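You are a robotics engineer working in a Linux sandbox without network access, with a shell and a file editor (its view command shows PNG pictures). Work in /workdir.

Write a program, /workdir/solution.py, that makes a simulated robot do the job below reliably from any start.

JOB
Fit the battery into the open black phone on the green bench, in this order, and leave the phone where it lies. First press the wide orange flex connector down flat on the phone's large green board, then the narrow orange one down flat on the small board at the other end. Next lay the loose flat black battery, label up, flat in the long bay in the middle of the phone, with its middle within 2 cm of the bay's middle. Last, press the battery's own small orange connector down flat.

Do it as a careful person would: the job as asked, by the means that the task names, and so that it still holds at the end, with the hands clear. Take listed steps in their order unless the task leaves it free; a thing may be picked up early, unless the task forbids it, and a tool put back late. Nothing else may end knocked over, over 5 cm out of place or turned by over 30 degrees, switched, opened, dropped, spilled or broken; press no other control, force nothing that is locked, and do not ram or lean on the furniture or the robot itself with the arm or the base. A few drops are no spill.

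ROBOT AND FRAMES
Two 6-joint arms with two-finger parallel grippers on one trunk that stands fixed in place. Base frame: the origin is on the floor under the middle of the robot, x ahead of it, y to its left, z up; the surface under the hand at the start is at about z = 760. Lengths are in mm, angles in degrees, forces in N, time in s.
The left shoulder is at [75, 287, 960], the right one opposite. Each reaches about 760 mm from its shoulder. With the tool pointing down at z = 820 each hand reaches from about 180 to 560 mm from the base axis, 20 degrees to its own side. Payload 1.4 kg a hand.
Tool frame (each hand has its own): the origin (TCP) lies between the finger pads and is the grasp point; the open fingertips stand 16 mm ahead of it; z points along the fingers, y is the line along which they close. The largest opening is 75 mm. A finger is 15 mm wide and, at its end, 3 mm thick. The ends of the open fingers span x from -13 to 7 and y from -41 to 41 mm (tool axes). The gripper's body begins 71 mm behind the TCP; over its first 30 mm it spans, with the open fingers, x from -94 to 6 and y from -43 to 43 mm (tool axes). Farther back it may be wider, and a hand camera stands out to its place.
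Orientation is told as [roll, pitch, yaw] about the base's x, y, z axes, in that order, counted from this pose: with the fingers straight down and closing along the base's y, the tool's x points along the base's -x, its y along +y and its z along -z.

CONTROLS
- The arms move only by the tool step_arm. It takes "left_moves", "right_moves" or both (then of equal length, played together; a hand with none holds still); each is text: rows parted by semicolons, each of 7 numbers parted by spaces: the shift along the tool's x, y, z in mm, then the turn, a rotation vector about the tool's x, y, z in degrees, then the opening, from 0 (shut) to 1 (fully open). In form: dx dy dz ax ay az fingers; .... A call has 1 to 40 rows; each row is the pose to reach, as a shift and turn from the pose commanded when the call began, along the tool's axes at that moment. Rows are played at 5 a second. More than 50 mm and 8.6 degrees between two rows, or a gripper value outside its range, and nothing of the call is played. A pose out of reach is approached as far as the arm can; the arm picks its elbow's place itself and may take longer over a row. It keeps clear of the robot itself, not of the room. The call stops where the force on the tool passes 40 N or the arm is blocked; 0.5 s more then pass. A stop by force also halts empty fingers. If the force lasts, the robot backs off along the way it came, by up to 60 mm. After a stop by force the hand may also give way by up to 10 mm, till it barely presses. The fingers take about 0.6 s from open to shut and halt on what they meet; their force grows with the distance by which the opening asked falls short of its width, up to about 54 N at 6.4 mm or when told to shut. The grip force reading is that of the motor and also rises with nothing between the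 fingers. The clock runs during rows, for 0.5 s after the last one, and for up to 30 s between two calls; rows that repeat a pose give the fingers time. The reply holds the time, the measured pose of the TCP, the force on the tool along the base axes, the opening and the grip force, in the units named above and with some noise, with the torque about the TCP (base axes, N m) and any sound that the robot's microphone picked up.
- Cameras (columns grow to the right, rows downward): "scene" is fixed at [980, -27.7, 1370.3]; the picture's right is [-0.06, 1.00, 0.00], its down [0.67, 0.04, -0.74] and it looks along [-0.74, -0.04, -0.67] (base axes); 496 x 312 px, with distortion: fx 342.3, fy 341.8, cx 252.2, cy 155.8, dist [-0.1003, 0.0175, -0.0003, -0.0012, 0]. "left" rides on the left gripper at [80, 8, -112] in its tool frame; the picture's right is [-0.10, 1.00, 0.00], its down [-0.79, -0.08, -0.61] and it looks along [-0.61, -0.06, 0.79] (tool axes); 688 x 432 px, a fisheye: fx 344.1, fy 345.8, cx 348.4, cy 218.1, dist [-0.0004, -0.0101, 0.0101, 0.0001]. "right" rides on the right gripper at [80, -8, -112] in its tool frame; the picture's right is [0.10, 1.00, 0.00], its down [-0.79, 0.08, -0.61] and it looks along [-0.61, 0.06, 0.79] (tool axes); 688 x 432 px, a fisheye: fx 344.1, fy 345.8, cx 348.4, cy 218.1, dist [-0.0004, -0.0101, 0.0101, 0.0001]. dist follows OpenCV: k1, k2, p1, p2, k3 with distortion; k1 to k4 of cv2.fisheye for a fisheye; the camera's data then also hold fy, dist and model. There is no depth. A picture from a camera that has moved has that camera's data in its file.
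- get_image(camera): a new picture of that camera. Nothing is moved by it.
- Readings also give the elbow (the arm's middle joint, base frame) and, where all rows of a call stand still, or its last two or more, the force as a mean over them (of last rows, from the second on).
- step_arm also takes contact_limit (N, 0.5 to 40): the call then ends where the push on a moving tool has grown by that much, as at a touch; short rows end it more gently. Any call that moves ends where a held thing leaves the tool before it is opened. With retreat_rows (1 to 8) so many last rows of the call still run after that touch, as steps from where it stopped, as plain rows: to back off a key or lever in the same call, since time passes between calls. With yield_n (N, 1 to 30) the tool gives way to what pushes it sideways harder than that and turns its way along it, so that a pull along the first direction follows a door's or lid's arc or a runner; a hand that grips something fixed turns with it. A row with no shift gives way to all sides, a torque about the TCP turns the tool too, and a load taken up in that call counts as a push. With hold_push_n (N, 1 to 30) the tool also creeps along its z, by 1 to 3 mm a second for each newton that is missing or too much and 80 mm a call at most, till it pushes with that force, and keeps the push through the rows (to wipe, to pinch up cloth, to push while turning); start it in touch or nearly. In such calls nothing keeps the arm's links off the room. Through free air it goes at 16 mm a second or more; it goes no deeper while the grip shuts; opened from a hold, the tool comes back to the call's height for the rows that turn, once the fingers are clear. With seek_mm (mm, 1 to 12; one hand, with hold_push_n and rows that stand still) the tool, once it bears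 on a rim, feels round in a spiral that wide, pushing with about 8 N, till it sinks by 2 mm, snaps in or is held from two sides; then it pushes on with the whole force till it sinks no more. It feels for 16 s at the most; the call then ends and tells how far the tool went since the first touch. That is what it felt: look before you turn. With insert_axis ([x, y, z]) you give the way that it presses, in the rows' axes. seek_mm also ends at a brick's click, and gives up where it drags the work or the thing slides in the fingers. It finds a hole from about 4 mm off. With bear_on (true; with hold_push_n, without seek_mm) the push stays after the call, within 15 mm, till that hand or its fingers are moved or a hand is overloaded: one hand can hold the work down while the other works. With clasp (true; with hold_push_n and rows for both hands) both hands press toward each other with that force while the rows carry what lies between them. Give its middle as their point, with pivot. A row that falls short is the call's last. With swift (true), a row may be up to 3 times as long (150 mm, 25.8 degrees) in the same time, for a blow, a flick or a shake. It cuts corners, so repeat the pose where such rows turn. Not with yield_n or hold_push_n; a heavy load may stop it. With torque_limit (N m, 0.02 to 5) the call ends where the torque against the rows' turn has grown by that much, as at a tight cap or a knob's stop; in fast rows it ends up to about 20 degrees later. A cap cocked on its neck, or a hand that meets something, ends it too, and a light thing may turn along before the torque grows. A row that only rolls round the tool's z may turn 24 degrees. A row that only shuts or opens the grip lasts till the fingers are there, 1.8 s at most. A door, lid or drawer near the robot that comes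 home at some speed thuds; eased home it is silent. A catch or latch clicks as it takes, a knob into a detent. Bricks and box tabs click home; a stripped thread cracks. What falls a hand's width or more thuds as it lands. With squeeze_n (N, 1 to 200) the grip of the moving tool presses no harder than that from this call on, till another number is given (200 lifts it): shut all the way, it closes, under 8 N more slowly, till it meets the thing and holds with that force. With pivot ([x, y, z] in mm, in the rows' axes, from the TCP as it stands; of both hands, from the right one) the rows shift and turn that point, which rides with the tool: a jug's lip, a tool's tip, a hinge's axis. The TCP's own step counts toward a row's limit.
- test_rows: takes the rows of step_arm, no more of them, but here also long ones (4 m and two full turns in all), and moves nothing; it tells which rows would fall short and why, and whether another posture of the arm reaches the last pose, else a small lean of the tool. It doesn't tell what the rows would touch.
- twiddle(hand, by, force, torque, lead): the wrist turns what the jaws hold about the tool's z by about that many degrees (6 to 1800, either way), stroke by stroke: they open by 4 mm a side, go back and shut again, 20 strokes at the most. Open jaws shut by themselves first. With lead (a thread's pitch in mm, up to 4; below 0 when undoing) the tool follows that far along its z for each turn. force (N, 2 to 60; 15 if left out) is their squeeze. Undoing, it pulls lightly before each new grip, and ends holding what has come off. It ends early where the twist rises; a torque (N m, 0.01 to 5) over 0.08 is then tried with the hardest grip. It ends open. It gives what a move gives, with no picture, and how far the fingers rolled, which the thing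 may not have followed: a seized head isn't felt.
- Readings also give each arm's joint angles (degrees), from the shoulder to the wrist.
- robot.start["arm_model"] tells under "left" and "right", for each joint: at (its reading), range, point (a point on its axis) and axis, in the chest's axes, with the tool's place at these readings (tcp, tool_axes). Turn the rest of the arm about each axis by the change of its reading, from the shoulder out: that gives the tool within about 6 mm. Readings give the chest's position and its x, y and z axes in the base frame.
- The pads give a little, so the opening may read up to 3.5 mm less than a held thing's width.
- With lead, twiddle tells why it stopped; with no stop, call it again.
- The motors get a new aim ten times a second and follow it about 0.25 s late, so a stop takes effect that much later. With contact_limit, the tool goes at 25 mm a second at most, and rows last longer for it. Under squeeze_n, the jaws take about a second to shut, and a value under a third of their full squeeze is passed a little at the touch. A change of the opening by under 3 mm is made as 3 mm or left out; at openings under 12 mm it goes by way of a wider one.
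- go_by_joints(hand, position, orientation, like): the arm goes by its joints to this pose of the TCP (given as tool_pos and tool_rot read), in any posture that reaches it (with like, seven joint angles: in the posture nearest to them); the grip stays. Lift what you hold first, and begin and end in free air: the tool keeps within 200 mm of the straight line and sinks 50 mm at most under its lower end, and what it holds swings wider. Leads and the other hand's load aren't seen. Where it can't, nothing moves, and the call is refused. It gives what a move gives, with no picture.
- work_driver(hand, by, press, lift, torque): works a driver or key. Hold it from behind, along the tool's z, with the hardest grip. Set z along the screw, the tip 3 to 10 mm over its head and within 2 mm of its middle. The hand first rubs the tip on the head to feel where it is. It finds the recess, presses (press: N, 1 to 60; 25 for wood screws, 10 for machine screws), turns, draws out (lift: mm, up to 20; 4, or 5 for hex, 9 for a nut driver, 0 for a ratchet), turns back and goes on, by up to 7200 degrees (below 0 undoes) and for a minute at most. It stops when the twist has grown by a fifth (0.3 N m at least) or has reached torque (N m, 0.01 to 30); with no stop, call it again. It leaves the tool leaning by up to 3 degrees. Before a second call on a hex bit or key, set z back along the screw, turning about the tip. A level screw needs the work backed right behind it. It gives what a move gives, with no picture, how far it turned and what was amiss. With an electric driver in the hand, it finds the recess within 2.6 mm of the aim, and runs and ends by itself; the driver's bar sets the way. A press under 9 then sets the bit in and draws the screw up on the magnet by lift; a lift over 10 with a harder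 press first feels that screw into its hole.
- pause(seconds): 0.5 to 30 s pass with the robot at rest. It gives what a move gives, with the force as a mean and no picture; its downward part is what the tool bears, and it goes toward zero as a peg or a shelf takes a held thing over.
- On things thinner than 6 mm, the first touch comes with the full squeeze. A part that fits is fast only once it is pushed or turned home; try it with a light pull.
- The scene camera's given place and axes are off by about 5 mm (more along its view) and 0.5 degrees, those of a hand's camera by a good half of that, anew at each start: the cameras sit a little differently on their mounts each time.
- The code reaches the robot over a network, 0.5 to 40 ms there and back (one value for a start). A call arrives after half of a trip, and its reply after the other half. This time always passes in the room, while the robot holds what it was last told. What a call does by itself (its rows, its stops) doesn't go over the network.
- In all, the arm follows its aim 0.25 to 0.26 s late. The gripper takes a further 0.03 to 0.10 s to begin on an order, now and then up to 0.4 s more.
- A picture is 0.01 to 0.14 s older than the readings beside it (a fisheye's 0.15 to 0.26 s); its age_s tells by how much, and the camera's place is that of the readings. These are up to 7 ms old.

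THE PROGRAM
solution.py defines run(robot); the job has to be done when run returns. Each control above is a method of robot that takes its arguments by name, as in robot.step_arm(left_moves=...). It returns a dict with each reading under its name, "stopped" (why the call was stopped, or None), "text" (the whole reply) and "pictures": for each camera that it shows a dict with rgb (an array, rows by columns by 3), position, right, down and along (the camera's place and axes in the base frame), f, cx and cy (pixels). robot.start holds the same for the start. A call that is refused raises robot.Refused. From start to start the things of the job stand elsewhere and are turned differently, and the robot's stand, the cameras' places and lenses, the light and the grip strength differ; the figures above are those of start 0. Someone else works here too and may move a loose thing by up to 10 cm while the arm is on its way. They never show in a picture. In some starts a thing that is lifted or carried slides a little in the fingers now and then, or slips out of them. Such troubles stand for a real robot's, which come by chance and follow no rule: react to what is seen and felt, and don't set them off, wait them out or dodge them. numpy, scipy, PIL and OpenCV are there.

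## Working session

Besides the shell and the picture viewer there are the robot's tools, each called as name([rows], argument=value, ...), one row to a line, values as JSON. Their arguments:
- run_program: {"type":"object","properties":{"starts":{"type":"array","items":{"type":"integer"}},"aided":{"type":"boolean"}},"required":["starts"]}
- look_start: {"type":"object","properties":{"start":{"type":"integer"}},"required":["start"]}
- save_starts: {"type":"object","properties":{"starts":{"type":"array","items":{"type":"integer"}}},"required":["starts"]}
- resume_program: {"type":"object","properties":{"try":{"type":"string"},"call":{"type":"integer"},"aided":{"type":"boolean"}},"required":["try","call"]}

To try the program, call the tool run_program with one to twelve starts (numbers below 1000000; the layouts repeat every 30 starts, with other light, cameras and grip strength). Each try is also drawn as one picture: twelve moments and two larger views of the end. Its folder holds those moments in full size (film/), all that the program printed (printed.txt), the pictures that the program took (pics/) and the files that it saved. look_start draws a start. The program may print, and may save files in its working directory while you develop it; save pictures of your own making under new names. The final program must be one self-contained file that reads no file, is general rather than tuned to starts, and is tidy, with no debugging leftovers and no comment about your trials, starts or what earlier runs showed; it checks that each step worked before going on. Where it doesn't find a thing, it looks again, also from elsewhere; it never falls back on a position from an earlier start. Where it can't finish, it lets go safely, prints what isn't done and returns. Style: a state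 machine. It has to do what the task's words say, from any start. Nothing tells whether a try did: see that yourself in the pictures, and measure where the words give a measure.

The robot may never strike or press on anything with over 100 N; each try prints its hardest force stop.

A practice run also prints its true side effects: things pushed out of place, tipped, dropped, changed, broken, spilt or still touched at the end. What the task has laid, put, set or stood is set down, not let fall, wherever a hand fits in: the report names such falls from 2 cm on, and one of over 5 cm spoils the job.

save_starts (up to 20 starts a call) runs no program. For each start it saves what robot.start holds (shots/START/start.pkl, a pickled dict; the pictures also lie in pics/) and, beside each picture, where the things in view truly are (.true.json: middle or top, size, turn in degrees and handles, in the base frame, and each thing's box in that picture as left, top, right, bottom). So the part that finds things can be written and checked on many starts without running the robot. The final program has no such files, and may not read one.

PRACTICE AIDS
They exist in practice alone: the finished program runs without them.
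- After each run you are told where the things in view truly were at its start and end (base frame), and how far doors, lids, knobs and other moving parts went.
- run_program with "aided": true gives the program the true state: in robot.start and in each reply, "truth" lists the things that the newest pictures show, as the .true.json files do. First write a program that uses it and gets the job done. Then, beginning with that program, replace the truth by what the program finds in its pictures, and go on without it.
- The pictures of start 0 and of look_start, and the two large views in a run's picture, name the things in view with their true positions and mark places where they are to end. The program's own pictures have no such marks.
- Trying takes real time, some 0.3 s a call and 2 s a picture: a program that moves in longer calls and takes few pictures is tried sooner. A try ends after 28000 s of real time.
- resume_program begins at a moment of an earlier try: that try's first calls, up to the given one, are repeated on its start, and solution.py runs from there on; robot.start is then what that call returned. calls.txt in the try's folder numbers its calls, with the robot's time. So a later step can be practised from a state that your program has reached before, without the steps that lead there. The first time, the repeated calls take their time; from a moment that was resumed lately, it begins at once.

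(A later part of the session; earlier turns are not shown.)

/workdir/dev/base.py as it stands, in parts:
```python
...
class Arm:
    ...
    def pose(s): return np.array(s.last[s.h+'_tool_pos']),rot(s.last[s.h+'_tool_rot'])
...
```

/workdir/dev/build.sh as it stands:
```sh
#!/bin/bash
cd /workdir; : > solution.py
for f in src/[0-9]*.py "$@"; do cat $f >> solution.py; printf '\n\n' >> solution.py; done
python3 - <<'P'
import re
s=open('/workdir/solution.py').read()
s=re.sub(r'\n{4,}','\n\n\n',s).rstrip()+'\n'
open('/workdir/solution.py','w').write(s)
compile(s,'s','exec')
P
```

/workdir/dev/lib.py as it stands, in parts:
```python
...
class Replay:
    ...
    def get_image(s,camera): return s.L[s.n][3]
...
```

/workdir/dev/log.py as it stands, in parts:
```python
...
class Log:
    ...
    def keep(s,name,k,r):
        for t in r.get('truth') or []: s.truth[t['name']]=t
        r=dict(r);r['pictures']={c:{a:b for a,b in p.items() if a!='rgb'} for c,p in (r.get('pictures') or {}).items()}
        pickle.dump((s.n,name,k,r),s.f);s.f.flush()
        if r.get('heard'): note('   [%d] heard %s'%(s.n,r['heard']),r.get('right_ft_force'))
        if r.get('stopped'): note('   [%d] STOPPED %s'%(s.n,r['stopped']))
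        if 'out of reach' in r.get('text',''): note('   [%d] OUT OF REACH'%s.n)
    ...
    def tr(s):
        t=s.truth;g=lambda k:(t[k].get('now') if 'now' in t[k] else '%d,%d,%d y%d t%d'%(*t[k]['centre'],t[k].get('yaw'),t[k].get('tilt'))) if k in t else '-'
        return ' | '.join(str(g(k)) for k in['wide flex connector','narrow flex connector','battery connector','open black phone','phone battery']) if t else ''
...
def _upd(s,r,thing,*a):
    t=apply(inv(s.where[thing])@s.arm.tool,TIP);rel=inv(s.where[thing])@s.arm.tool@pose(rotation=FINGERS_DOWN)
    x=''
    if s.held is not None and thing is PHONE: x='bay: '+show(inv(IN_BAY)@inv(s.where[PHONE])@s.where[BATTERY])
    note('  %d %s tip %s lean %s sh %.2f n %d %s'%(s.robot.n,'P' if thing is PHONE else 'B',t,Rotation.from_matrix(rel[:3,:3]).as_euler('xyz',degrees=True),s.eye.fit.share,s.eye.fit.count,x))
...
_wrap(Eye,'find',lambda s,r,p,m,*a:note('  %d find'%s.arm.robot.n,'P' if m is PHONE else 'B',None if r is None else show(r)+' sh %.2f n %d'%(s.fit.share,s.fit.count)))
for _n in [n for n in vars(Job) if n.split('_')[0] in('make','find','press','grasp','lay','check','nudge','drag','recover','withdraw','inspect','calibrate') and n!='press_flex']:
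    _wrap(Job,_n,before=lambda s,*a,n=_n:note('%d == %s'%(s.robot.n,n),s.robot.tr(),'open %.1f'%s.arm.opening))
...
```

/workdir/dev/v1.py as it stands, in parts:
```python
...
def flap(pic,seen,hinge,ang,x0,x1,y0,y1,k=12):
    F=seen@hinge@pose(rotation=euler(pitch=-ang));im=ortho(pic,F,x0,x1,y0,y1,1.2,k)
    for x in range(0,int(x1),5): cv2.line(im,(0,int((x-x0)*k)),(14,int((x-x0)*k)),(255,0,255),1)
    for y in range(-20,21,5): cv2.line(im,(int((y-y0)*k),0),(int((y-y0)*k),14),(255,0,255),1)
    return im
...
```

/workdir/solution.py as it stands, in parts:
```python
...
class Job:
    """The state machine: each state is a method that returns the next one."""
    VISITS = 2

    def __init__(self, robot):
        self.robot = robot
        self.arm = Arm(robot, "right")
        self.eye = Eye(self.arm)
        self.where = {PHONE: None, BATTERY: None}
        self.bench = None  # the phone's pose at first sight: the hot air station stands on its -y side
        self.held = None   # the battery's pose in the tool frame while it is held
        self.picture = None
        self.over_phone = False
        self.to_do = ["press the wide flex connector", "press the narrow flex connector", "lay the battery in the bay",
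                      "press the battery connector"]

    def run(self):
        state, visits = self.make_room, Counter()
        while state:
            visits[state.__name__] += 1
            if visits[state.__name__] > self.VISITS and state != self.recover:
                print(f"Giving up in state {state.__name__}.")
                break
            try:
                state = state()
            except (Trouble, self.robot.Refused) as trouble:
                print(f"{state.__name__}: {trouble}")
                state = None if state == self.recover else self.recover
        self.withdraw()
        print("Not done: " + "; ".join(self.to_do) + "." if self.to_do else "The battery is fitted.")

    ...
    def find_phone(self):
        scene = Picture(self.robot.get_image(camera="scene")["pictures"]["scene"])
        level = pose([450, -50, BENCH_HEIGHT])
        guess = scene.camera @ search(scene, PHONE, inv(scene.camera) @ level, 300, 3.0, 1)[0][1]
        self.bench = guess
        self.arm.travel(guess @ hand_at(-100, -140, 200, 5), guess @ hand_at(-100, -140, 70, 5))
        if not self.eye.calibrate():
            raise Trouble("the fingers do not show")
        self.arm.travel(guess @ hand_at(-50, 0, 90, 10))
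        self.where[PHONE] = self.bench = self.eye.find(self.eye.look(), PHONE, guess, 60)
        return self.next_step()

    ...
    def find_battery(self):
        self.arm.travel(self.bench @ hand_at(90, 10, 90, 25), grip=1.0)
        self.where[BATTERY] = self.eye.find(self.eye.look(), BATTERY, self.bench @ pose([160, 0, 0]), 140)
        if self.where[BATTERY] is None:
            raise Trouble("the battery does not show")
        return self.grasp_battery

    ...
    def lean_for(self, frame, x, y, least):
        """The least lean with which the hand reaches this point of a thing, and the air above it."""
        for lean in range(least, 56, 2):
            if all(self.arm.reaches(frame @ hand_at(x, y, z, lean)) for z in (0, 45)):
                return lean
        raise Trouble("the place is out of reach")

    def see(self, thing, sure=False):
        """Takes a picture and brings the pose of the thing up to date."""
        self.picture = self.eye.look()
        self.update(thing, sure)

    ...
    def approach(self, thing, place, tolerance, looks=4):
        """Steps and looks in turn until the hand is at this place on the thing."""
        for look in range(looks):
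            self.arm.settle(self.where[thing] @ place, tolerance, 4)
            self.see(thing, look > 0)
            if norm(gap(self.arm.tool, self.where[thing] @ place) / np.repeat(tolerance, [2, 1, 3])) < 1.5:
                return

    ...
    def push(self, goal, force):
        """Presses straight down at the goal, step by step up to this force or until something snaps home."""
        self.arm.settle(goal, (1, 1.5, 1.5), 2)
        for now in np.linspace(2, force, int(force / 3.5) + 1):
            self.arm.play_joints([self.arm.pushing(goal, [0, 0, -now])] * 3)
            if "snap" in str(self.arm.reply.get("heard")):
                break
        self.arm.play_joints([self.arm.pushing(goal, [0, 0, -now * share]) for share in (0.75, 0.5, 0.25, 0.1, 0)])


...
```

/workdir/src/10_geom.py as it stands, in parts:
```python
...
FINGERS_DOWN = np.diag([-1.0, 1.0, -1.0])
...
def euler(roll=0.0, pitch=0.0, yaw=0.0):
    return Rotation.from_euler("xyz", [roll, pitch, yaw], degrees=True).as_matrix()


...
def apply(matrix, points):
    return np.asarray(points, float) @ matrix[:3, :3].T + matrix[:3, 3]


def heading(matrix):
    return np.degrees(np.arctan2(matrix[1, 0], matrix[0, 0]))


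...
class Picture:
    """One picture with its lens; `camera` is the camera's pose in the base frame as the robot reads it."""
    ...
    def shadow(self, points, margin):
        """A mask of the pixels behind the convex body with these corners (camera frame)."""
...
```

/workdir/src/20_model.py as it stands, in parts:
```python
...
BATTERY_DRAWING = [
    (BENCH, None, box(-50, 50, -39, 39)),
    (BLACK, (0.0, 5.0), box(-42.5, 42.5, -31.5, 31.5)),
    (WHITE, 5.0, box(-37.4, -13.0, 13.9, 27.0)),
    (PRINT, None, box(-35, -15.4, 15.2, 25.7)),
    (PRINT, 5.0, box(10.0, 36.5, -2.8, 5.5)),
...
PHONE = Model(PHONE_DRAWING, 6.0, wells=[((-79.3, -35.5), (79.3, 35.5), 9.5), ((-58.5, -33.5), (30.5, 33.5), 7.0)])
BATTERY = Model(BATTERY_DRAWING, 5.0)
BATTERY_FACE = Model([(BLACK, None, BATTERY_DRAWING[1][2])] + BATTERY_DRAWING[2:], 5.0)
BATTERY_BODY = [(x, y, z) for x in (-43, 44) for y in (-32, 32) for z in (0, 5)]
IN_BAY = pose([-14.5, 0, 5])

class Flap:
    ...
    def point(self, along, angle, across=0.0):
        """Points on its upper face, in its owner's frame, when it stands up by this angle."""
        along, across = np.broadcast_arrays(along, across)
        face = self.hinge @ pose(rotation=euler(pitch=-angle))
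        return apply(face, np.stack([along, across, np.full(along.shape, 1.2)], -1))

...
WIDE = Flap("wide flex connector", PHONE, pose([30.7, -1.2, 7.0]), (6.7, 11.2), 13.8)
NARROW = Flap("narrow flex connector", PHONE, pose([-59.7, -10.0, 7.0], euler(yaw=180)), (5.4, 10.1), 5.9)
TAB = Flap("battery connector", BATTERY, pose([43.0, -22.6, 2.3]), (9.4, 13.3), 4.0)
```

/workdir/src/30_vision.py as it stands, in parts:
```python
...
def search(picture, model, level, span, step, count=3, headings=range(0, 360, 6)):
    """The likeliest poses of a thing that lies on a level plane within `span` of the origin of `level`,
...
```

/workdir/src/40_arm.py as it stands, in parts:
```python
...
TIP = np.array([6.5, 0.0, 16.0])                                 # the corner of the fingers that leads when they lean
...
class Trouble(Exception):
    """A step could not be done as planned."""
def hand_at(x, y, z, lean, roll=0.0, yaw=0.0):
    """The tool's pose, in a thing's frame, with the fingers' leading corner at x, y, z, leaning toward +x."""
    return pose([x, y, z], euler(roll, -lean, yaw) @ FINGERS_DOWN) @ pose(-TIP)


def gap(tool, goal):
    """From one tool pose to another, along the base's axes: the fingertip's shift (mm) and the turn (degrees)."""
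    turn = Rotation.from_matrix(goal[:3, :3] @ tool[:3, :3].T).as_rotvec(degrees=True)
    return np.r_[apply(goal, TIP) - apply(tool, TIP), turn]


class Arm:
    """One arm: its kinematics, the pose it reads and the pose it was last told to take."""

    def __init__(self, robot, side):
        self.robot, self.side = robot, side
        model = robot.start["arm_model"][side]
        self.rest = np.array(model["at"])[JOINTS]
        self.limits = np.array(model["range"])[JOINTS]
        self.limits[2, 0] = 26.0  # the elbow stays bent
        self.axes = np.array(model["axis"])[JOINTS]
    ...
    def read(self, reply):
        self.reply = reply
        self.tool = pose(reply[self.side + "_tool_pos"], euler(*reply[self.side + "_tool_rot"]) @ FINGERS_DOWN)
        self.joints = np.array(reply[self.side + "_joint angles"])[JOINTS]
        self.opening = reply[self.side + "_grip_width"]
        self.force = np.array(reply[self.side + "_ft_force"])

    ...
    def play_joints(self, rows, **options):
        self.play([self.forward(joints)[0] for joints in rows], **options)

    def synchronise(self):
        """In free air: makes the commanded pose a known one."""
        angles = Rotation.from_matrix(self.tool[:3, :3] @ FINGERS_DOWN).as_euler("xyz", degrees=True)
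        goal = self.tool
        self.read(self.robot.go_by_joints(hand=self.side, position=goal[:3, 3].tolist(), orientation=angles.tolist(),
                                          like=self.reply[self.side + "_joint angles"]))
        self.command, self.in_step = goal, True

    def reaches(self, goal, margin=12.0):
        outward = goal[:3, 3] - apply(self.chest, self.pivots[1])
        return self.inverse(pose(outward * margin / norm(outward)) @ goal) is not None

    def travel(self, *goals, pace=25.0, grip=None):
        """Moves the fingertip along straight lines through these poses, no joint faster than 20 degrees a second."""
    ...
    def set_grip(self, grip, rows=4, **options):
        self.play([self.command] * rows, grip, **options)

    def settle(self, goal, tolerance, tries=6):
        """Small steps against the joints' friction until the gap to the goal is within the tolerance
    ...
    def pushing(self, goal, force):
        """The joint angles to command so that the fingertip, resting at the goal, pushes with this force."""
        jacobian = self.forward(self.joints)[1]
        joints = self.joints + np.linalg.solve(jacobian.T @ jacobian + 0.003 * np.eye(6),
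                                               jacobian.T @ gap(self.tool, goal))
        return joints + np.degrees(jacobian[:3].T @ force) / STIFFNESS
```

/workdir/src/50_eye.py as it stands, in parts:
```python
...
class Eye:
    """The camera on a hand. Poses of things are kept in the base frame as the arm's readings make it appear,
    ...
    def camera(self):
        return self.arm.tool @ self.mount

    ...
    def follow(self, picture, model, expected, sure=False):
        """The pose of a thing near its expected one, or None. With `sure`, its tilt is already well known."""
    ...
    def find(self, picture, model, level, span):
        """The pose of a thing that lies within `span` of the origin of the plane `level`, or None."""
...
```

```bash
cd /workdir; cat > src/60_job.py <<'E'
# ---------------------------------------------------------------- the job

BENCH_HEIGHT = 760.0
SAFE_HEIGHT = 985.0
FLAT = 6.5  # degrees: a connector that stands up less is down
STEPS = ["press the wide flex connector", "press the narrow flex connector", "lay the battery in the bay",
         "press the battery connector"]


class Job:
    """The state machine: each state is a method that returns the next one."""
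    VISITS = 7

    def __init__(self, robot):
        self.robot = robot
        self.arm = Arm(robot, "right")
        self.eye = Eye(self.arm)
        self.where = {PHONE: None, BATTERY: None}
        self.bench = None  # the phone's pose at first sight: the hot air station stands on its -y side
        self.held = None   # the battery's pose in the tool frame while it is held
        self.picture = None
        self.board_seated = False
        self.done = 0

    def run(self):
        state, visits = self.make_room, Counter()
        while state:
            visits[state] += 1
            if visits[state] > self.VISITS and state != self.recover:
                print(f"Giving up at {state.__name__}.")
                break
            try:
                state = state()
            except (Trouble, self.robot.Refused) as trouble:
                print(f"Trouble at {state.__name__}: {trouble}.")
                state = None if state == self.recover else self.recover
        try:
            self.withdraw()
        except (Trouble, self.robot.Refused) as trouble:
            print(f"Trouble while withdrawing: {trouble}.")
        print("Not done: " + "; ".join(STEPS[self.done:]) + "." if STEPS[self.done:] else "The battery is fitted.")

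    # ------------------------------------------------------------ states

    def make_room(self):
        Arm(self.robot, "left").travel(pose([250, 300, 1000], FINGERS_DOWN))
        self.rise(SAFE_HEIGHT - self.arm.tool[2, 3], grip=1.0)
        self.arm.synchronise()
        return self.find_phone

    def find_phone(self):
        self.rise(SAFE_HEIGHT - self.arm.tool[2, 3], grip=1.0)
        scene = Picture(self.robot.get_image(camera="scene")["pictures"]["scene"])
        level = inv(scene.camera) @ pose([450, -50, BENCH_HEIGHT])
        spots = [(scene.camera @ guess)[:2, 3] for _, guess in search(scene, PHONE, level, 300, 3.0, 1)]
        for x, y in spots + [(420, -80), (420, -280), (400, 100), (260, -150)]:
            level = pose([x, y, BENCH_HEIGHT], euler(yaw=self.arm.bearing(x, y)))
            self.arm.travel(self.reachable(level, -90, 0, SAFE_HEIGHT - BENCH_HEIGHT - 16, 5))
            self.where[PHONE] = self.eye.find(self.eye.look(), PHONE, level, 170)
            if self.where[PHONE] is not None:
                return self.calibrate if self.bench is None else self.next_step()
        raise Trouble("the phone does not show")

    def calibrate(self):
        phone = pose([*self.where[PHONE][:2, 3], BENCH_HEIGHT], euler(yaw=heading(self.where[PHONE])))
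        for x, y in ((-100, -140), (-130, -110), (-60, -60)):
            self.arm.travel(self.reachable(phone, x, y, 75, 5))
            if self.eye.calibrate():
                self.where[PHONE] = phone
                self.visit(PHONE, self.reachable(phone, -30, 0, 80, 10))
                self.bench = self.where[PHONE]
                return self.next_step()
        raise Trouble("the fingers do not show")

    def next_step(self):
        if self.bench is None or self.where[PHONE] is None:
            return self.find_phone
        return [self.press_wide, self.press_narrow, self.find_battery, self.check_battery, None][self.done]

    def press_wide(self):
        """The large board lies loose on its seat and would lift the connector again, so it is pressed home too."""
        if not self.board_seated:
            self.board_seated = self.press_on(PHONE, (54, 0, 9.4), 20, 26)
        self.press_flex(WIDE, 20)
        self.board_seated = self.done > 0
        return self.next_step()

    def press_narrow(self):
        self.press_flex(NARROW, 15)
        return self.next_step()

    def find_battery(self):
        self.rise(self.bench[2, 3] + 70 - apply(self.arm.tool, TIP)[2], grip=1.0)
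        views = [(90, 10, 95, 25), (-30, 0, 110, 10), (150, 25, 120, 25), (-40, -70, 130, 5), (30, 70, 150, 10)]
        for x, y, z, lean in views:
            self.arm.travel(self.reachable(self.bench, x, y, z, lean))
            self.picture = self.eye.look()
            for model in (BATTERY, BATTERY_FACE):
                self.where[BATTERY] = self.eye.find(self.picture, model, self.bench @ pose([x + 60, y, 0]), 150)
                if self.where[BATTERY] is not None:
                    return self.check_battery if self.on_phone() else self.grasp_battery
        raise Trouble("the battery does not show")

    def grasp_battery(self):
        if (inv(self.bench) @ self.where[BATTERY])[1, 3] < -27 and (inv(self.bench) @ self.where[BATTERY])[0, 3] > 40:
            return self.drag_battery
        lean = self.lean_for(self.where[BATTERY], -4, 0, 20)
        self.visit(BATTERY, self.where[BATTERY] @ hand_at(-4, 0, 45, lean), grip=1.0)
        self.arm.travel(self.where[BATTERY] @ hand_at(-4, 0, 18, lean))
        self.approach(BATTERY, hand_at(-4, 0, 12, lean), (1.5, 3, 1))
        self.approach(BATTERY, hand_at(-4, 0, 1, lean), (1.2, 0.8, 1), 2)
        self.arm.set_grip(0.0, 8, squeeze_n=30)
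        self.see(BATTERY)
        if not self.gripping():
            raise Trouble("the fingers missed the battery")
        self.held = inv(self.arm.tool) @ self.where[BATTERY]
        self.rise(25, pace=10)
        return self.lay_battery

    def drag_battery(self):
        """Draws the battery away from the hot air station, where the open hand has no room."""
        place = inv(self.bench) @ self.where[BATTERY]
        self.slide((0, 20), self.bench[:3, :3] @ [0, -10 - place[1, 3], 0], roll=15)
        return self.grasp_battery

    def lay_battery(self):
        def goal(height):
            return self.where[PHONE] @ pose([0, 0, height]) @ IN_BAY @ inv(self.held)

        self.see_held()
        self.arm.travel(goal(20), pace=15)
        self.see_both()
        for height, tolerance in ((9, (0.7, 1.5, 0.8)), (3, (0.7, 1.2, 0.8))):
            for _ in range(5 if height > 5 else 2):
                self.arm.settle(goal(height), tolerance, 4 if height > 5 else 2)
                self.see_both(True)
                if within(gap(self.arm.tool, goal(height)), tolerance):
                    break
        self.arm.set_grip(0.93)
        self.held = None
        self.rise(35, pace=10)
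        return self.check_battery

    def check_battery(self):
        self.done = 2
        self.arm.travel(self.reachable(self.where[PHONE], 10, 0, 60, 10), grip=1.0)
        self.see(BATTERY)
        self.see_phone_around_battery()
        corners = apply(inv(self.where[PHONE]) @ self.where[BATTERY], BATTERY_FOOT) - apply(IN_BAY, BATTERY_FOOT)
        if np.abs(corners[:, :2]).max() < 3.0 and corners[:, 2].max() < 3.0:
            self.done = 3
            return self.press_tab
        return self.nudge_battery if np.abs(corners[:, :2]).max() < 14 else self.grasp_battery

    def nudge_battery(self):
        """Slides the battery, where it has caught on the bay's edge, by the end that is farther out."""
        ends = np.array([(-28, 0, 5), (0, 0, 5), (28, 0, 5)])
        shifts = apply(self.where[PHONE] @ IN_BAY, ends) - apply(self.where[BATTERY], ends)
        shifts -= np.outer(shifts @ self.where[PHONE][:3, 2], self.where[PHONE][:3, 2])
        worst = np.argmax(norm(shifts, axis=1) + [0, 1, 0])
        self.slide(ends[worst, :2], shifts[worst])
        return self.check_battery

    def press_tab(self):
        x, y, z = TAB.point(10, 0)
        lean = self.lean_for(self.where[BATTERY], x, y, 20)
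        self.visit(BATTERY, self.where[BATTERY] @ hand_at(x, y, z + 30, lean), grip=0.0)
        if not self.is_flat(TAB):
            self.approach(BATTERY, hand_at(x - 5, y, z + 16, lean), (0.7, 2, 1.5))
            for back, up in ((4, 10), (2, 5)):
                self.approach(BATTERY, hand_at(x - back, y, z + up, lean), (0.8, 1.5, 1.5), 1)
            self.push(self.where[BATTERY] @ hand_at(x, y, z - 1, lean), 6)
            self.visit(BATTERY, self.where[BATTERY] @ hand_at(x, y, z + 30, lean))
        if self.is_flat(TAB):
            self.done = 4
        return self.next_step()

    def recover(self):
        if self.held is not None and not self.gripping():
            self.held = None
        self.rise(8 if self.held is not None else 40, pace=10)
        if not self.arm.in_step:
            self.arm.synchronise()
        if self.held is not None:
            return self.lay_battery
        self.done = min(self.done, 2)
        return self.next_step()

    def withdraw(self):
        self.rise(80)

    # ------------------------------------------------------------ moving

    def rise(self, height, grip=None, pace=25.0):
        """Goes straight up, or up and toward the shoulder where the arm is too short for that."""
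        inward = euler(yaw=self.arm.bearing(*self.arm.tool[:2, 3])) @ [-1, 0, 0]
        for back in range(0, 200, 10):
            goal = pose(back * inward + [0, 0, max(height, 0)]) @ self.arm.tool
            if self.arm.reaches(goal, 2):
                break
        self.arm.travel(goal, grip=grip, pace=pace)

    def lean_for(self, frame, x, y, least, heights=(0, 45), roll=0.0):
        """The least lean with which the hand reaches this point of a thing at these heights."""
        for lean in range(least, 56, 2):
            if all(self.arm.reaches(frame @ hand_at(x, y, z, lean, roll)) for z in heights):
                return lean
        raise Trouble("the place is out of reach")

    def reachable(self, frame, x, y, z, least):
        return frame @ hand_at(x, y, z, self.lean_for(frame, x, y, least, [z]))

    def visit(self, thing, goal, grip=None):
        self.arm.travel(goal, grip=grip)
        self.see(thing)

    def approach(self, thing, place, tolerance, looks=4):
        """Steps and looks in turn until the hand is at this place on the thing."""
        for look in range(looks):
            self.arm.settle(self.where[thing] @ place, tolerance, 4)
            self.see(thing, look > 0)
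            if within(gap(self.arm.tool, self.where[thing] @ place), tolerance):
                return

    def hover_over(self, thing, point, lean, roll=0.0):
        """Brings the shut fingers close above a point of a thing, and gives the pose in which they touch it."""
        x, y, z = point
        lean = self.lean_for(self.where[thing], x, y, lean, roll=roll)
        self.visit(thing, self.where[thing] @ hand_at(x, y, z + 30, lean, roll), grip=0.0)
        self.arm.travel(self.where[thing] @ hand_at(x, y, z + 14, lean, roll))
        self.approach(thing, hand_at(x, y, z + 10, lean, roll), (0.9, 2.5, 1.5))
        return self.where[thing] @ hand_at(x, y, z - 1, lean, roll)

    def press_on(self, thing, point, lean, force):
        goal = self.hover_over(thing, point, lean)
        snapped = self.push(goal, force)
        self.visit(thing, pose([0, 0, 30]) @ goal)
        return snapped

    def press_flex(self, flex, lean):
        self.press_on(PHONE, flex.point(7.5, 0), lean, 11)
        self.done += self.is_flat(flex)

    def push(self, goal, force):
        """Presses straight down at the goal, step by step up to this force or until something snaps home."""
        self.arm.settle(goal, (1, 1.5, 1.5), 2)
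        for now in np.linspace(2, force, int(force / 3.5) + 1):
            self.arm.play_joints([self.arm.pushing(goal, [0, 0, -now])] * 3)
            snapped = "snap" in str(self.arm.reply.get("heard"))
            if snapped:
                break
        self.arm.play_joints([self.arm.pushing(goal, [0, 0, -now * share]) for share in (0.75, 0.5, 0.25, 0.1, 0)])
        return snapped

    def slide(self, spot, shift, roll=0.0):
        """Bears lightly on a spot of the battery with the shut fingers and draws it along."""
        goal = self.hover_over(BATTERY, (*spot, 5), 15, roll)
        self.arm.settle(goal, (1, 1.5, 1.5), 2)
        self.arm.play_joints([self.arm.pushing(goal, [0, 0, -force]) for force in (2, 4, 4)])
        start, lead = apply(self.arm.tool, TIP), np.zeros(3)
        for length in list(np.arange(6, norm(shift), 6)) + [norm(shift)] * 3:
            wanted = shift * length / norm(shift)
            self.arm.play_joints([self.arm.pushing(pose(wanted + lead) @ goal, [0, 0, -4])] * 2)
            short = (wanted - apply(self.arm.tool, TIP) + start) * [1, 1, 0]
            lead += np.clip(0.6 * short, -2, 2)
            if length == norm(shift) and short @ shift < 0.5 * length:
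                break
        moved = pose((apply(self.arm.tool, TIP) - start) * [1, 1, 0])
        self.arm.play_joints([self.arm.pushing(moved @ goal, [0, 0, -force]) for force in (4, 2, 0)])
        self.where[BATTERY] = moved @ self.where[BATTERY]
        self.rise(30)
        self.see(BATTERY)

    # ------------------------------------------------------------ looking

    def gripping(self):
        return self.arm.grip == 0 and 56 < self.arm.opening < 68

    def on_phone(self):
        x, y = (inv(self.where[PHONE]) @ self.where[BATTERY])[:2, 3]
        return abs(x) < 110 and abs(y) < 60

    def see(self, thing, sure=False):
        """Takes a picture and brings the pose of the thing up to date."""
        self.picture = self.eye.look()
        self.update(thing, sure)

    def update(self, thing, sure):
        model = BATTERY_FACE if thing is BATTERY and self.on_phone() else thing
        found = self.eye.follow(self.picture, model, self.where[thing], sure)
        if found is None:
            found = self.eye.find(self.picture, model, self.where[thing], 50)
        if found is None:
            raise Trouble(f"the {'phone' if thing is PHONE else 'battery'} is not where it was")
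        self.where[thing] = found

    def see_held(self):
        if not self.gripping():
            raise Trouble("the battery has slipped out")
        self.where[BATTERY] = self.arm.tool @ self.held
        self.see(BATTERY, True)
        self.held = inv(self.arm.tool) @ self.where[BATTERY]

    def see_phone_around_battery(self, sure=False):
        self.picture.free &= ~self.picture.shadow(apply(inv(self.eye.camera()) @ self.where[BATTERY], BATTERY_BODY), 2)
        self.update(PHONE, sure)

    def see_both(self, sure=False):
        self.see_held()
        self.see_phone_around_battery(sure)

    def is_flat(self, flap):
        angle = flap.angle(self.picture, inv(self.eye.camera()) @ self.where[flap.owner])
        return angle is not None and angle < FLAT


def run(robot):
    Job(robot).run()
E
python3 - <<'E'
s=open('src/40_arm.py').read()
s=s.replace('''class Arm:
''','''def within(error, tolerance):
    """Whether a gap is near enough, for a tolerance of level mm, upright mm and degrees."""
    return norm(error / np.repeat(tolerance, [2, 1, 3])) < 1.5


class Arm:
''').replace('''    def reaches(''','''    def bearing(self, x, y):
        """The heading from the shoulder to a place."""
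        shoulder = apply(self.chest, self.pivots[0])
        return np.degrees(np.arctan2(y - shoulder[1], x - shoulder[0]))

    def reaches(''')
open('src/40_arm.py','w').write(s)
s=open('src/20_model.py').read()
s=s.replace("IN_BAY = pose","BATTERY_FOOT = [(x, y, 0) for x, y in BATTERY_DRAWING[1][2]]\nIN_BAY = pose")
open('src/20_model.py','w').write(s)
s=open('dev/log.py').read()
s=s.replace("j.to_do","j.done").replace("if s.held is not None and thing is PHONE:","if thing is PHONE and s.where[BATTERY] is not None and s.on_phone():").replace("and n!='press_flex'","and n not in('press_flex','press_on')")
open('dev/log.py','w').write(s)
E
dev/build.sh dev/log.py; cat > dev/tr.sh <<'E'
#!/bin/bash
# tr.sh N pattern : trace of the last run's starts
cd /workdir; n=$(ls runs | tail -1 | cut -c1-3); for d in runs/${1:-$n}_*; do echo "## $d"; if [ -n "$2" ]; then sed -n "/$2/,\$p" $d/trace.txt; else grep -vE '^  [0-9]+ [PB] tip' $d/trace.txt; fi | cut -c1-${3:-140}; done
E
chmod +x dev/tr.sh
```

```text
(no output)
```

run_program(starts=[14,17], aided=true)

```text
start 14: the program ran to its end; ended at 186 s after 148 calls; force stops 0; side effects: none; picture: runs/017_start14/film.png
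truly, at the start (base frame, mm): wide flex connector middle [500.0, -36.0, 770.0], turned to 24.1 degrees (shut 0.0, open 100.0); narrow flex connector middle [432.0, -113.0, 770.0], turned to 22.0 degrees (shut 0.0, open 100.0); phone battery middle [581.0, 113.0, 762.0], turned -135.0 degrees; open black phone middle [473.0, -61.0, 766.0], turned -136.0 degrees; antenna lead middle [286.0, -157.0, 761.0]; charging board middle [417.0, -106.0, 767.0], turned -136.0 degrees; packed screen guard middle [475.0, -59.0, 761.0], turned -136.0 degrees; insulating tape roll middle [376.0, -261.0, 768.0], turned -135.0 degrees; pry stick middle [379.0, -297.0, 762.0], turned -29.0 degrees; main board middle [513.0, -22.0, 768.0], turned -138.0 degrees; screw tray middle [303.0, -310.0, 769.0], turned -135.0 degrees; station power switch middle [627.0, -61.0, 859.0], turned to -11.0 degrees (shut -11.0, open 11.0); air dial middle [619.0, -57.0, 800.0], turned to 135.0 degrees (shut 0.0, open 270.0); cross-head precision screwdriver middle [370.0, -406.0, 767.0], turned -140.0 degrees; opening pick middle [293.0, -405.0, 761.0], turned -135.0 degrees; star precision screwdriver middle [393.0, -434.0, 767.0], turned -136.0 degrees
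truly, at the end (base frame, mm): wide flex connector middle [493.0, -42.0, 768.0], turned to 1.5 degrees (shut 0.0, open 100.0); narrow flex connector middle [424.0, -119.0, 768.0], turned to 1.6 degrees (shut 0.0, open 100.0); phone battery middle [454.0, -77.0, 769.0], turned -140.0 degrees; open black phone middle [465.0, -67.0, 766.0], turned -137.0 degrees; battery connector middle [508.0, -62.0, 771.0], turned to 16.8 degrees (shut 0.0, open 100.0); station power switch middle [627.0, -61.0, 859.0], turned to -11.0 degrees (shut -11.0, open 11.0); main board middle [506.0, -29.0, 767.0], turned -139.0 degrees; packed screen guard middle [475.0, -59.0, 761.0], turned -137.0 degrees; air dial middle [619.0, -57.0, 800.0], turned to 135.0 degrees (shut 0.0, open 270.0); heat dial middle [654.0, -22.0, 800.0], turned to 135.0 degrees (shut 0.0, open 270.0); charging board middle [409.0, -111.0, 767.0], turned -137.0 degrees; front camera module middle [437.0, -154.0, 762.0], turned -136.0 degrees; hot air station middle [759.0, -105.0, 844.0], turned -135.0 degrees; insulating tape roll middle [376.0, -261.0, 768.0], turned -135.0 degrees; antenna lead middle [286.0, -157.0, 761.0]; back cover middle [626.0, -286.0, 761.0], turned -132.0 degrees
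truly, parts that move: wide flex connector turns from 0 (shut) to 100 (open) degrees: 24.1 at the start, 1.2 to 24.1 on the way, 1.5 at the end; narrow flex connector turns from 0 (shut) to 100 (open) degrees: 22 at the start, 0.2 to 22 on the way, 1.6 at the end; station power switch turns from -11 (shut) to 11 (open) degrees: -11 at the start, -11 to -11 on the way, -11 at the end; air dial turns from 0 (shut) to 270 (open) degrees: 135 at the start, 135 to 135 on the way, 135 at the end; spare socket switch turns from -11 (shut) to 11 (open) degrees: -11 at the start, -11 to -11 on the way, -11 at the end; charger socket switch turns from -11 (shut) to 11 (open) degrees: 11 at the start, 11 to 11 on the way, 11 at the end; heat dial turns from 0 (shut) to 270 (open) degrees: 135 at the start, 135 to 135 on the way, 135 at the end; tweezer arm turns from 0 (shut) to 4 (open) degrees: -0 at the start, -0 to -0 on the way, -0 at the end
The battery is fitted.

start 17: the program ran to its end; ended at 236 s after 188 calls; force stops 0; side effects: station switch was changed; picture: runs/017_start17/film.png
truly, at the start (base frame, mm): wide flex connector middle [500.0, -107.0, 770.0], turned to 24.1 degrees (shut 0.0, open 100.0); phone battery middle [617.0, -78.0, 762.0], turned -135.0 degrees; open black phone middle [473.0, -131.0, 766.0], turned -136.0 degrees; antenna lead middle [286.0, -228.0, 761.0]; charging board middle [417.0, -176.0, 767.0], turned -136.0 degrees; insulating tape roll middle [376.0, -332.0, 768.0], turned -135.0 degrees; screw tray middle [303.0, -380.0, 769.0], turned -135.0 degrees; packed screen guard middle [475.0, -129.0, 761.0], turned -136.0 degrees; pry stick middle [379.0, -367.0, 762.0], turned -29.0 degrees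; main board middle [513.0, -93.0, 768.0], turned -138.0 degrees; USB plug middle [481.0, 187.0, 745.0], turned -47.0 degrees; phone charger middle [513.0, 217.0, 745.0], turned -47.0 degrees; charger socket switch middle [486.0, 266.0, 739.0], turned to 11.0 degrees (shut -11.0, open 11.0); spare socket switch middle [471.0, 282.0, 739.0], turned to -11.0 degrees (shut -11.0, open 11.0); station power switch middle [627.0, -132.0, 859.0], turned to -11.0 degrees (shut -11.0, open 11.0); opening pick middle [293.0, -476.0, 761.0], turned -135.0 degrees
truly, at the end (base frame, mm): wide flex connector middle [500.0, -107.0, 768.0], turned to 1.4 degrees (shut 0.0, open 100.0); narrow flex connector middle [432.0, -185.0, 768.0], turned to 1.5 degrees (shut 0.0, open 100.0); phone battery middle [461.0, -143.0, 769.0], turned -136.0 degrees; open black phone middle [472.0, -132.0, 766.0], turned -136.0 degrees; battery connector middle [514.0, -124.0, 769.0], turned to 0.0 degrees (shut 0.0, open 100.0); station power switch middle [627.0, -132.0, 859.0], turned to -11.0 degrees (shut -11.0, open 11.0); main board middle [513.0, -94.0, 767.0], turned -138.0 degrees; packed screen guard middle [475.0, -130.0, 761.0], turned -137.0 degrees; air dial middle [619.0, -127.0, 800.0], turned to 135.0 degrees (shut 0.0, open 270.0); charging board middle [417.0, -177.0, 767.0], turned -136.0 degrees; heat dial middle [654.0, -92.0, 800.0], turned to 135.0 degrees (shut 0.0, open 270.0); front camera module middle [437.0, -225.0, 762.0], turned -136.0 degrees; hot air station middle [759.0, -176.0, 844.0], turned -135.0 degrees; insulating tape roll middle [376.0, -332.0, 768.0], turned -135.0 degrees; antenna lead middle [286.0, -228.0, 761.0]; back cover middle [626.0, -357.0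, 761.0], turned -132.0 degrees
truly, parts that move: wide flex connector turns from 0 (shut) to 100 (open) degrees: 24.1 at the start, 1.2 to 24.1 on the way, 1.4 at the end; charger socket switch turns from -11 (shut) to 11 (open) degrees: 11 at the start, 11 to 11 on the way, 11 at the end; spare socket switch turns from -11 (shut) to 11 (open) degrees: -11 at the start, -11 to -11 on the way, -11 at the end; station power switch turns from -11 (shut) to 11 (open) degrees: -11 at the start, -11 to 10.3 on the way, -11 at the end; air dial turns from 0 (shut) to 270 (open) degrees: 135 at the start, 135 to 135 on the way, 135 at the end; heat dial turns from 0 (shut) to 270 (open) degrees: 135 at the start, 135 to 135 on the way, 135 at the end; narrow flex connector turns from 0 (shut) to 100 (open) degrees: 22 at the start, 0.3 to 22 on the way, 1.5 at the end; tweezer arm turns from 0 (shut) to 4 (open) degrees: -0 at the start, -0 to -0 on the way, -0 at the end
The battery is fitted.
```

```bash
cd /workdir; dev/tr.sh "" "== find_battery" | grep -v 'B tip.*n 1[23][0-9] $'
```

```text
## runs/017_start14
62 == find_battery 1.4 | 1.4 | 55.0 | 474,-61,766 y-136 t0 | 581,113,762 y-135 t0 open 0.0
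  65 find B 583.0 121.7 768.0 2.6 -1.5 43.2 sh 0.81 n 196
65 == grasp_battery 1.4 | 1.4 | 55.0 | 474,-61,766 y-136 t0 | 581,113,762 y-135 t0 open 74.9
  67 B tip [-0.7 -1.8 43.4] lean [ -1.2 -43.8   0.3] sh 0.77 n 196 
  70 B tip [-4.1  1.8 10.5] lean [  0.1 -43.7  -0.1] sh 0.78 n 197 
  75 B tip [-2.5 -0.2  3.5] lean [ -0.8 -44.7   0.2] sh 0.73 n 185 
  80 B tip [-3.4  0.5  3.2] lean [ -0.4 -44.4   0. ] sh 0.76 n 192 
  82 B tip [-2.9  0.1  4.7] lean [ -0.4 -45.    0.1] sh 0.75 n 173 
83 == lay_battery 1.4 | 1.4 | 55.0 | 474,-61,766 y-136 t0 | 578,111,777 y-135 t1 open 61.9
  84 B tip [-2.6  0.1  4.6] lean [ -0.3 -44.8  -0. ] sh 0.67 n 155 
  86 P tip [-19.7   1.3  22.6] lean [ -0.9 -44.1  -0.6] sh 0.85 n 160 bay: -2.5 1.1 12.9 -0.2 0.1 -1.2
  91 P tip [-18.5  -0.1  18.4] lean [ -1.9 -44.1   0.7] sh 0.80 n 129 bay: -1.4 -0.3 8.7 -1.0 0.1 -0.5
  96 P tip [-19.2   1.5  17.5] lean [ -1.2 -43.2   0.4] sh 0.73 n 153 bay: -2.1 1.4 7.7 -0.4 1.1 -0.3
  101 P tip [-18.5   1.   18.1] lean [ -0.6 -43.4   0.1] sh 0.81 n 162 bay: -1.5 1.0 8.3 0.0 0.9 -0.2
  106 P tip [-19.4   1.6  17.5] lean [ -0.5 -43.2   0.3] sh 0.74 n 154 bay: -2.4 1.5 7.7 0.1 1.1 0.0
  110 P tip [-17.6  -0.3  18.8] lean [ -0.8 -43.6   0.1] sh 0.80 n 146 bay: -0.8 -0.4 9.1 -0.2 0.9 -0.3
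  113 P tip [-16.   -0.1  10.4] lean [ -0.1 -43.3  -0.1] sh 0.68 n 216 bay: 1.0 -0.3 0.7 0.4 0.3 -0.2
  116 P tip [-15.2  -0.2  12. ] lean [ -0.7 -42.7   0.9] sh 0.68 n 221 bay: 1.8 -0.3 2.2 0.1 0.9 0.4
118 == check_battery 1.4 | 1.5 | 54.8 | 470,-63,766 y-136 t0 | 460,-74,769 y-135 t0 open 70.1
  120 B tip [25.4 -3.8 59.9] lean [ 0.8 -8.2  0.5] sh 0.79 n 117 
  120 P tip [ 8.3 -3.3 65.4] lean [  0.2 -10.8   1. ] sh 0.73 n 256 bay: 0.1 -0.3 -0.7 -0.5 -2.6 0.4
120 == press_tab 1.4 | 1.5 | 54.8 | 470,-63,766 y-136 t0 | 460,-74,769 y-135 t0 open 74.9
  122 B tip [ 53.6 -23.8  34.2] lean [  0.3 -20.5  -0.4] sh 0.69 n 88 
  angle battery connector 17.0 1.4 | 1.5 | 54.8 | 470,-63,766 y-136 t0 | 460,-74,769 y-135 t0
  125 B tip [ 50.  -21.3  20. ] lean [  1.6 -19.2  -0.7] sh 0.64 n 87 
  130 B tip [ 48.  -22.2  19.7] lean [  1.5 -18.1  -0.2] sh 0.67 n 92 
  131 B tip [ 48.1 -22.2  19.7] lean [  1.6 -18.   -0.1] sh 0.67 n 92 
  132 B tip [ 48.1 -22.2  19.8] lean [  1.6 -18.   -0.1] sh 0.67 n 92 
  135 B tip [ 49.1 -22.5  13.8] lean [  1.  -19.    0.1] sh 0.65 n 91 
  140 B tip [ 54.5 -22.3   9.9] lean [  0.8 -19.4   1.4] sh 0.64 n 88 
  147 B tip [ 61.  -23.   35.3] lean [  0.2 -18.9   2.4] sh 0.66 n 77 
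  angle battery connector 1.0 1.5 | 1.6 | 16.8 | 465,-67,766 y-137 t0 | 454,-77,769 y-140 t0
147 == withdraw 1.5 | 1.6 | 16.8 | 465,-67,766 y-137 t0 | 454,-77,769 y-140 t0 open 0.0
end 148 1.5 | 1.6 | 16.8 | 465,-67,766 y-137 t0 | 454,-77,769 y-140 t0 4
## runs/017_start17
68 == find_battery 1.3 | 1.4 | 55.0 | 472,-132,766 y-136 t0 | 617,-78,762 y-135 t0 open 0.0
  71 find B None
  71 find B 618.2 -70.5 767.9 3.3 -3.1 44.2 sh 0.91 n 136
71 == grasp_battery 1.3 | 1.4 | 55.0 | 472,-132,766 y-136 t0 | 617,-78,762 y-135 t0 open 74.4
71 == drag_battery 1.3 | 1.4 | 55.0 | 472,-132,766 y-136 t0 | 617,-78,762 y-135 t0 open 74.4
  73 B tip [ 4.5 27.9 37.5] lean [ 15.9 -36.   -0.3] sh 0.75 n 189 
   [74] heard click [3.5, 1.9, 1.1]
   [77] heard click [3.9, 0.9, 0.4]
  79 B tip [-0.  26.5 14.3] lean [ 15.1 -33.7   0.5] sh 0.78 n 188 
  84 B tip [-0.1 25.5  9.9] lean [ 15.  -34.1  -0.2] sh 0.78 n 184 
  89 B tip [-1.2 26.3 14.1] lean [ 14.2 -33.4   0.8] sh 0.78 n 186 
  94 B tip [-1.7 27.   7.6] lean [ 16.5 -34.2  -0.3] sh 0.77 n 180 
  110 B tip [-1.3 26.6 33.1] lean [ 14.3 -34.5   0.1] sh 0.89 n 224 
110 == grasp_battery 1.3 | 1.4 | 54.9 | 472,-132,766 y-136 t0 | 594,-48,762 y-135 t0 open 0.0
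  112 B tip [-7.7 -1.7 46. ] lean [ -0.1 -25.6   0.3] sh 0.87 n 221 
  116 B tip [ 0.1  0.6 14.7] lean [ -0.4 -26.1   0.1] sh 0.83 n 210 
  121 B tip [-5.9  0.5  6. ] lean [  0.  -25.1   0.1] sh 0.87 n 221 
  123 B tip [-4.1  0.  14. ] lean [  0.  -25.6  -0.2] sh 0.88 n 222 
  128 B tip [-1.3 -0.8  4.8] lean [ -0.4 -26.7   0.1] sh 0.85 n 214 
  133 B tip [-2.4  1.2  0.9] lean [  0.1 -26.8  -0. ] sh 0.83 n 210 
  135 B tip [-3.   0.2  1. ] lean [  0.2 -26.7  -0.1] sh 0.84 n 185 
136 == lay_battery 1.3 | 1.4 | 54.9 | 472,-132,766 y-136 t0 | 592,-48,784 y-135 t0 open 62.0
  137 B tip [-2.8  0.2  1. ] lean [  0.2 -26.6  -0.1] sh 0.78 n 173 
  139 P tip [-18.8  -5.2  23. ] lean [ -0.3 -25.9  -0.8] sh 0.84 n 225 bay: -0.9 -5.4 16.3 -0.7 0.1 -1.5
  144 P tip [-16.4   1.1  15.1] lean [  1.1 -26.5   0.1] sh 0.72 n 224 bay: 1.6 1.1 8.3 0.6 -0.5 -0.1
  149 P tip [-22.7   1.8  15. ] lean [  0.9 -25.3   0. ] sh 0.66 n 207 bay: -4.8 1.7 8.2 0.3 0.7 -0.2
  154 P tip [-18.9   1.4  15.1] lean [  0.7 -26.4   0.8] sh 0.73 n 226 bay: -0.9 1.3 8.4 0.2 -0.4 0.5
  158 P tip [-18.    0.3  15.3] lean [  0.4 -26.6   0.5] sh 0.74 n 217 bay: -0.0 0.2 8.6 -0.1 -0.6 0.1
  161 P tip [-17.1   0.3  10.1] lean [  0.4 -26.5   0.5] sh 0.69 n 242 bay: 0.9 0.2 3.4 -0.0 -0.5 0.0
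163 == check_battery 1.3 | 1.5 | 54.8 | 472,-132,766 y-136 t0 | 461,-143,769 y-136 t0 open 70.0
  165 P tip [ 5.6  0.1 64.7] lean [ -0.5 -10.1   0.6] sh 0.75 n 268 bay: -0.2 -0.0 -0.5 -0.6 -2.7 0.1
165 == press_tab 1.3 | 1.5 | 54.8 | 472,-132,766 y-136 t0 | 461,-143,769 y-136 t0 open 75.2
  167 B tip [ 51.8 -25.1  31.1] lean [ -0.2 -20.7  -0.9] sh 0.69 n 91 
  angle battery connector 16.0 1.3 | 1.5 | 54.8 | 472,-132,766 y-136 t0 | 461,-143,769 y-136 t0
  170 B tip [ 49.5 -21.4  20.1] lean [  1.  -19.7   0.6] sh 0.70 n 98 
  172 B tip [ 48.2 -22.8  20.8] lean [  0.5 -19.1  -0.9] sh 0.70 n 97 
  177 B tip [ 49.2 -22.   15.8] lean [  0.5 -18.9   0. ] sh 0.70 n 98 
  180 B tip [ 51.7 -23.3   8.8] lean [  0.2 -19.2   0.3] sh 0.65 n 92 
   [183] heard thud [5.4, 1.5, 2.8]
  187 B tip [ 51.6 -22.4  35.2] lean [ -0.5 -20.   -0.3] sh 0.72 n 93 
  angle battery connector -10.0 1.4 | 1.5 | 0.0 | 472,-132,766 y-136 t0 | 461,-143,769 y-136 t0
187 == withdraw 1.4 | 1.5 | 0.0 | 472,-132,766 y-136 t0 | 461,-143,769 y-136 t0 open 0.0
end 188 1.4 | 1.5 | 0.0 | 472,-132,766 y-136 t0 | 461,-143,769 y-136 t0 4
```

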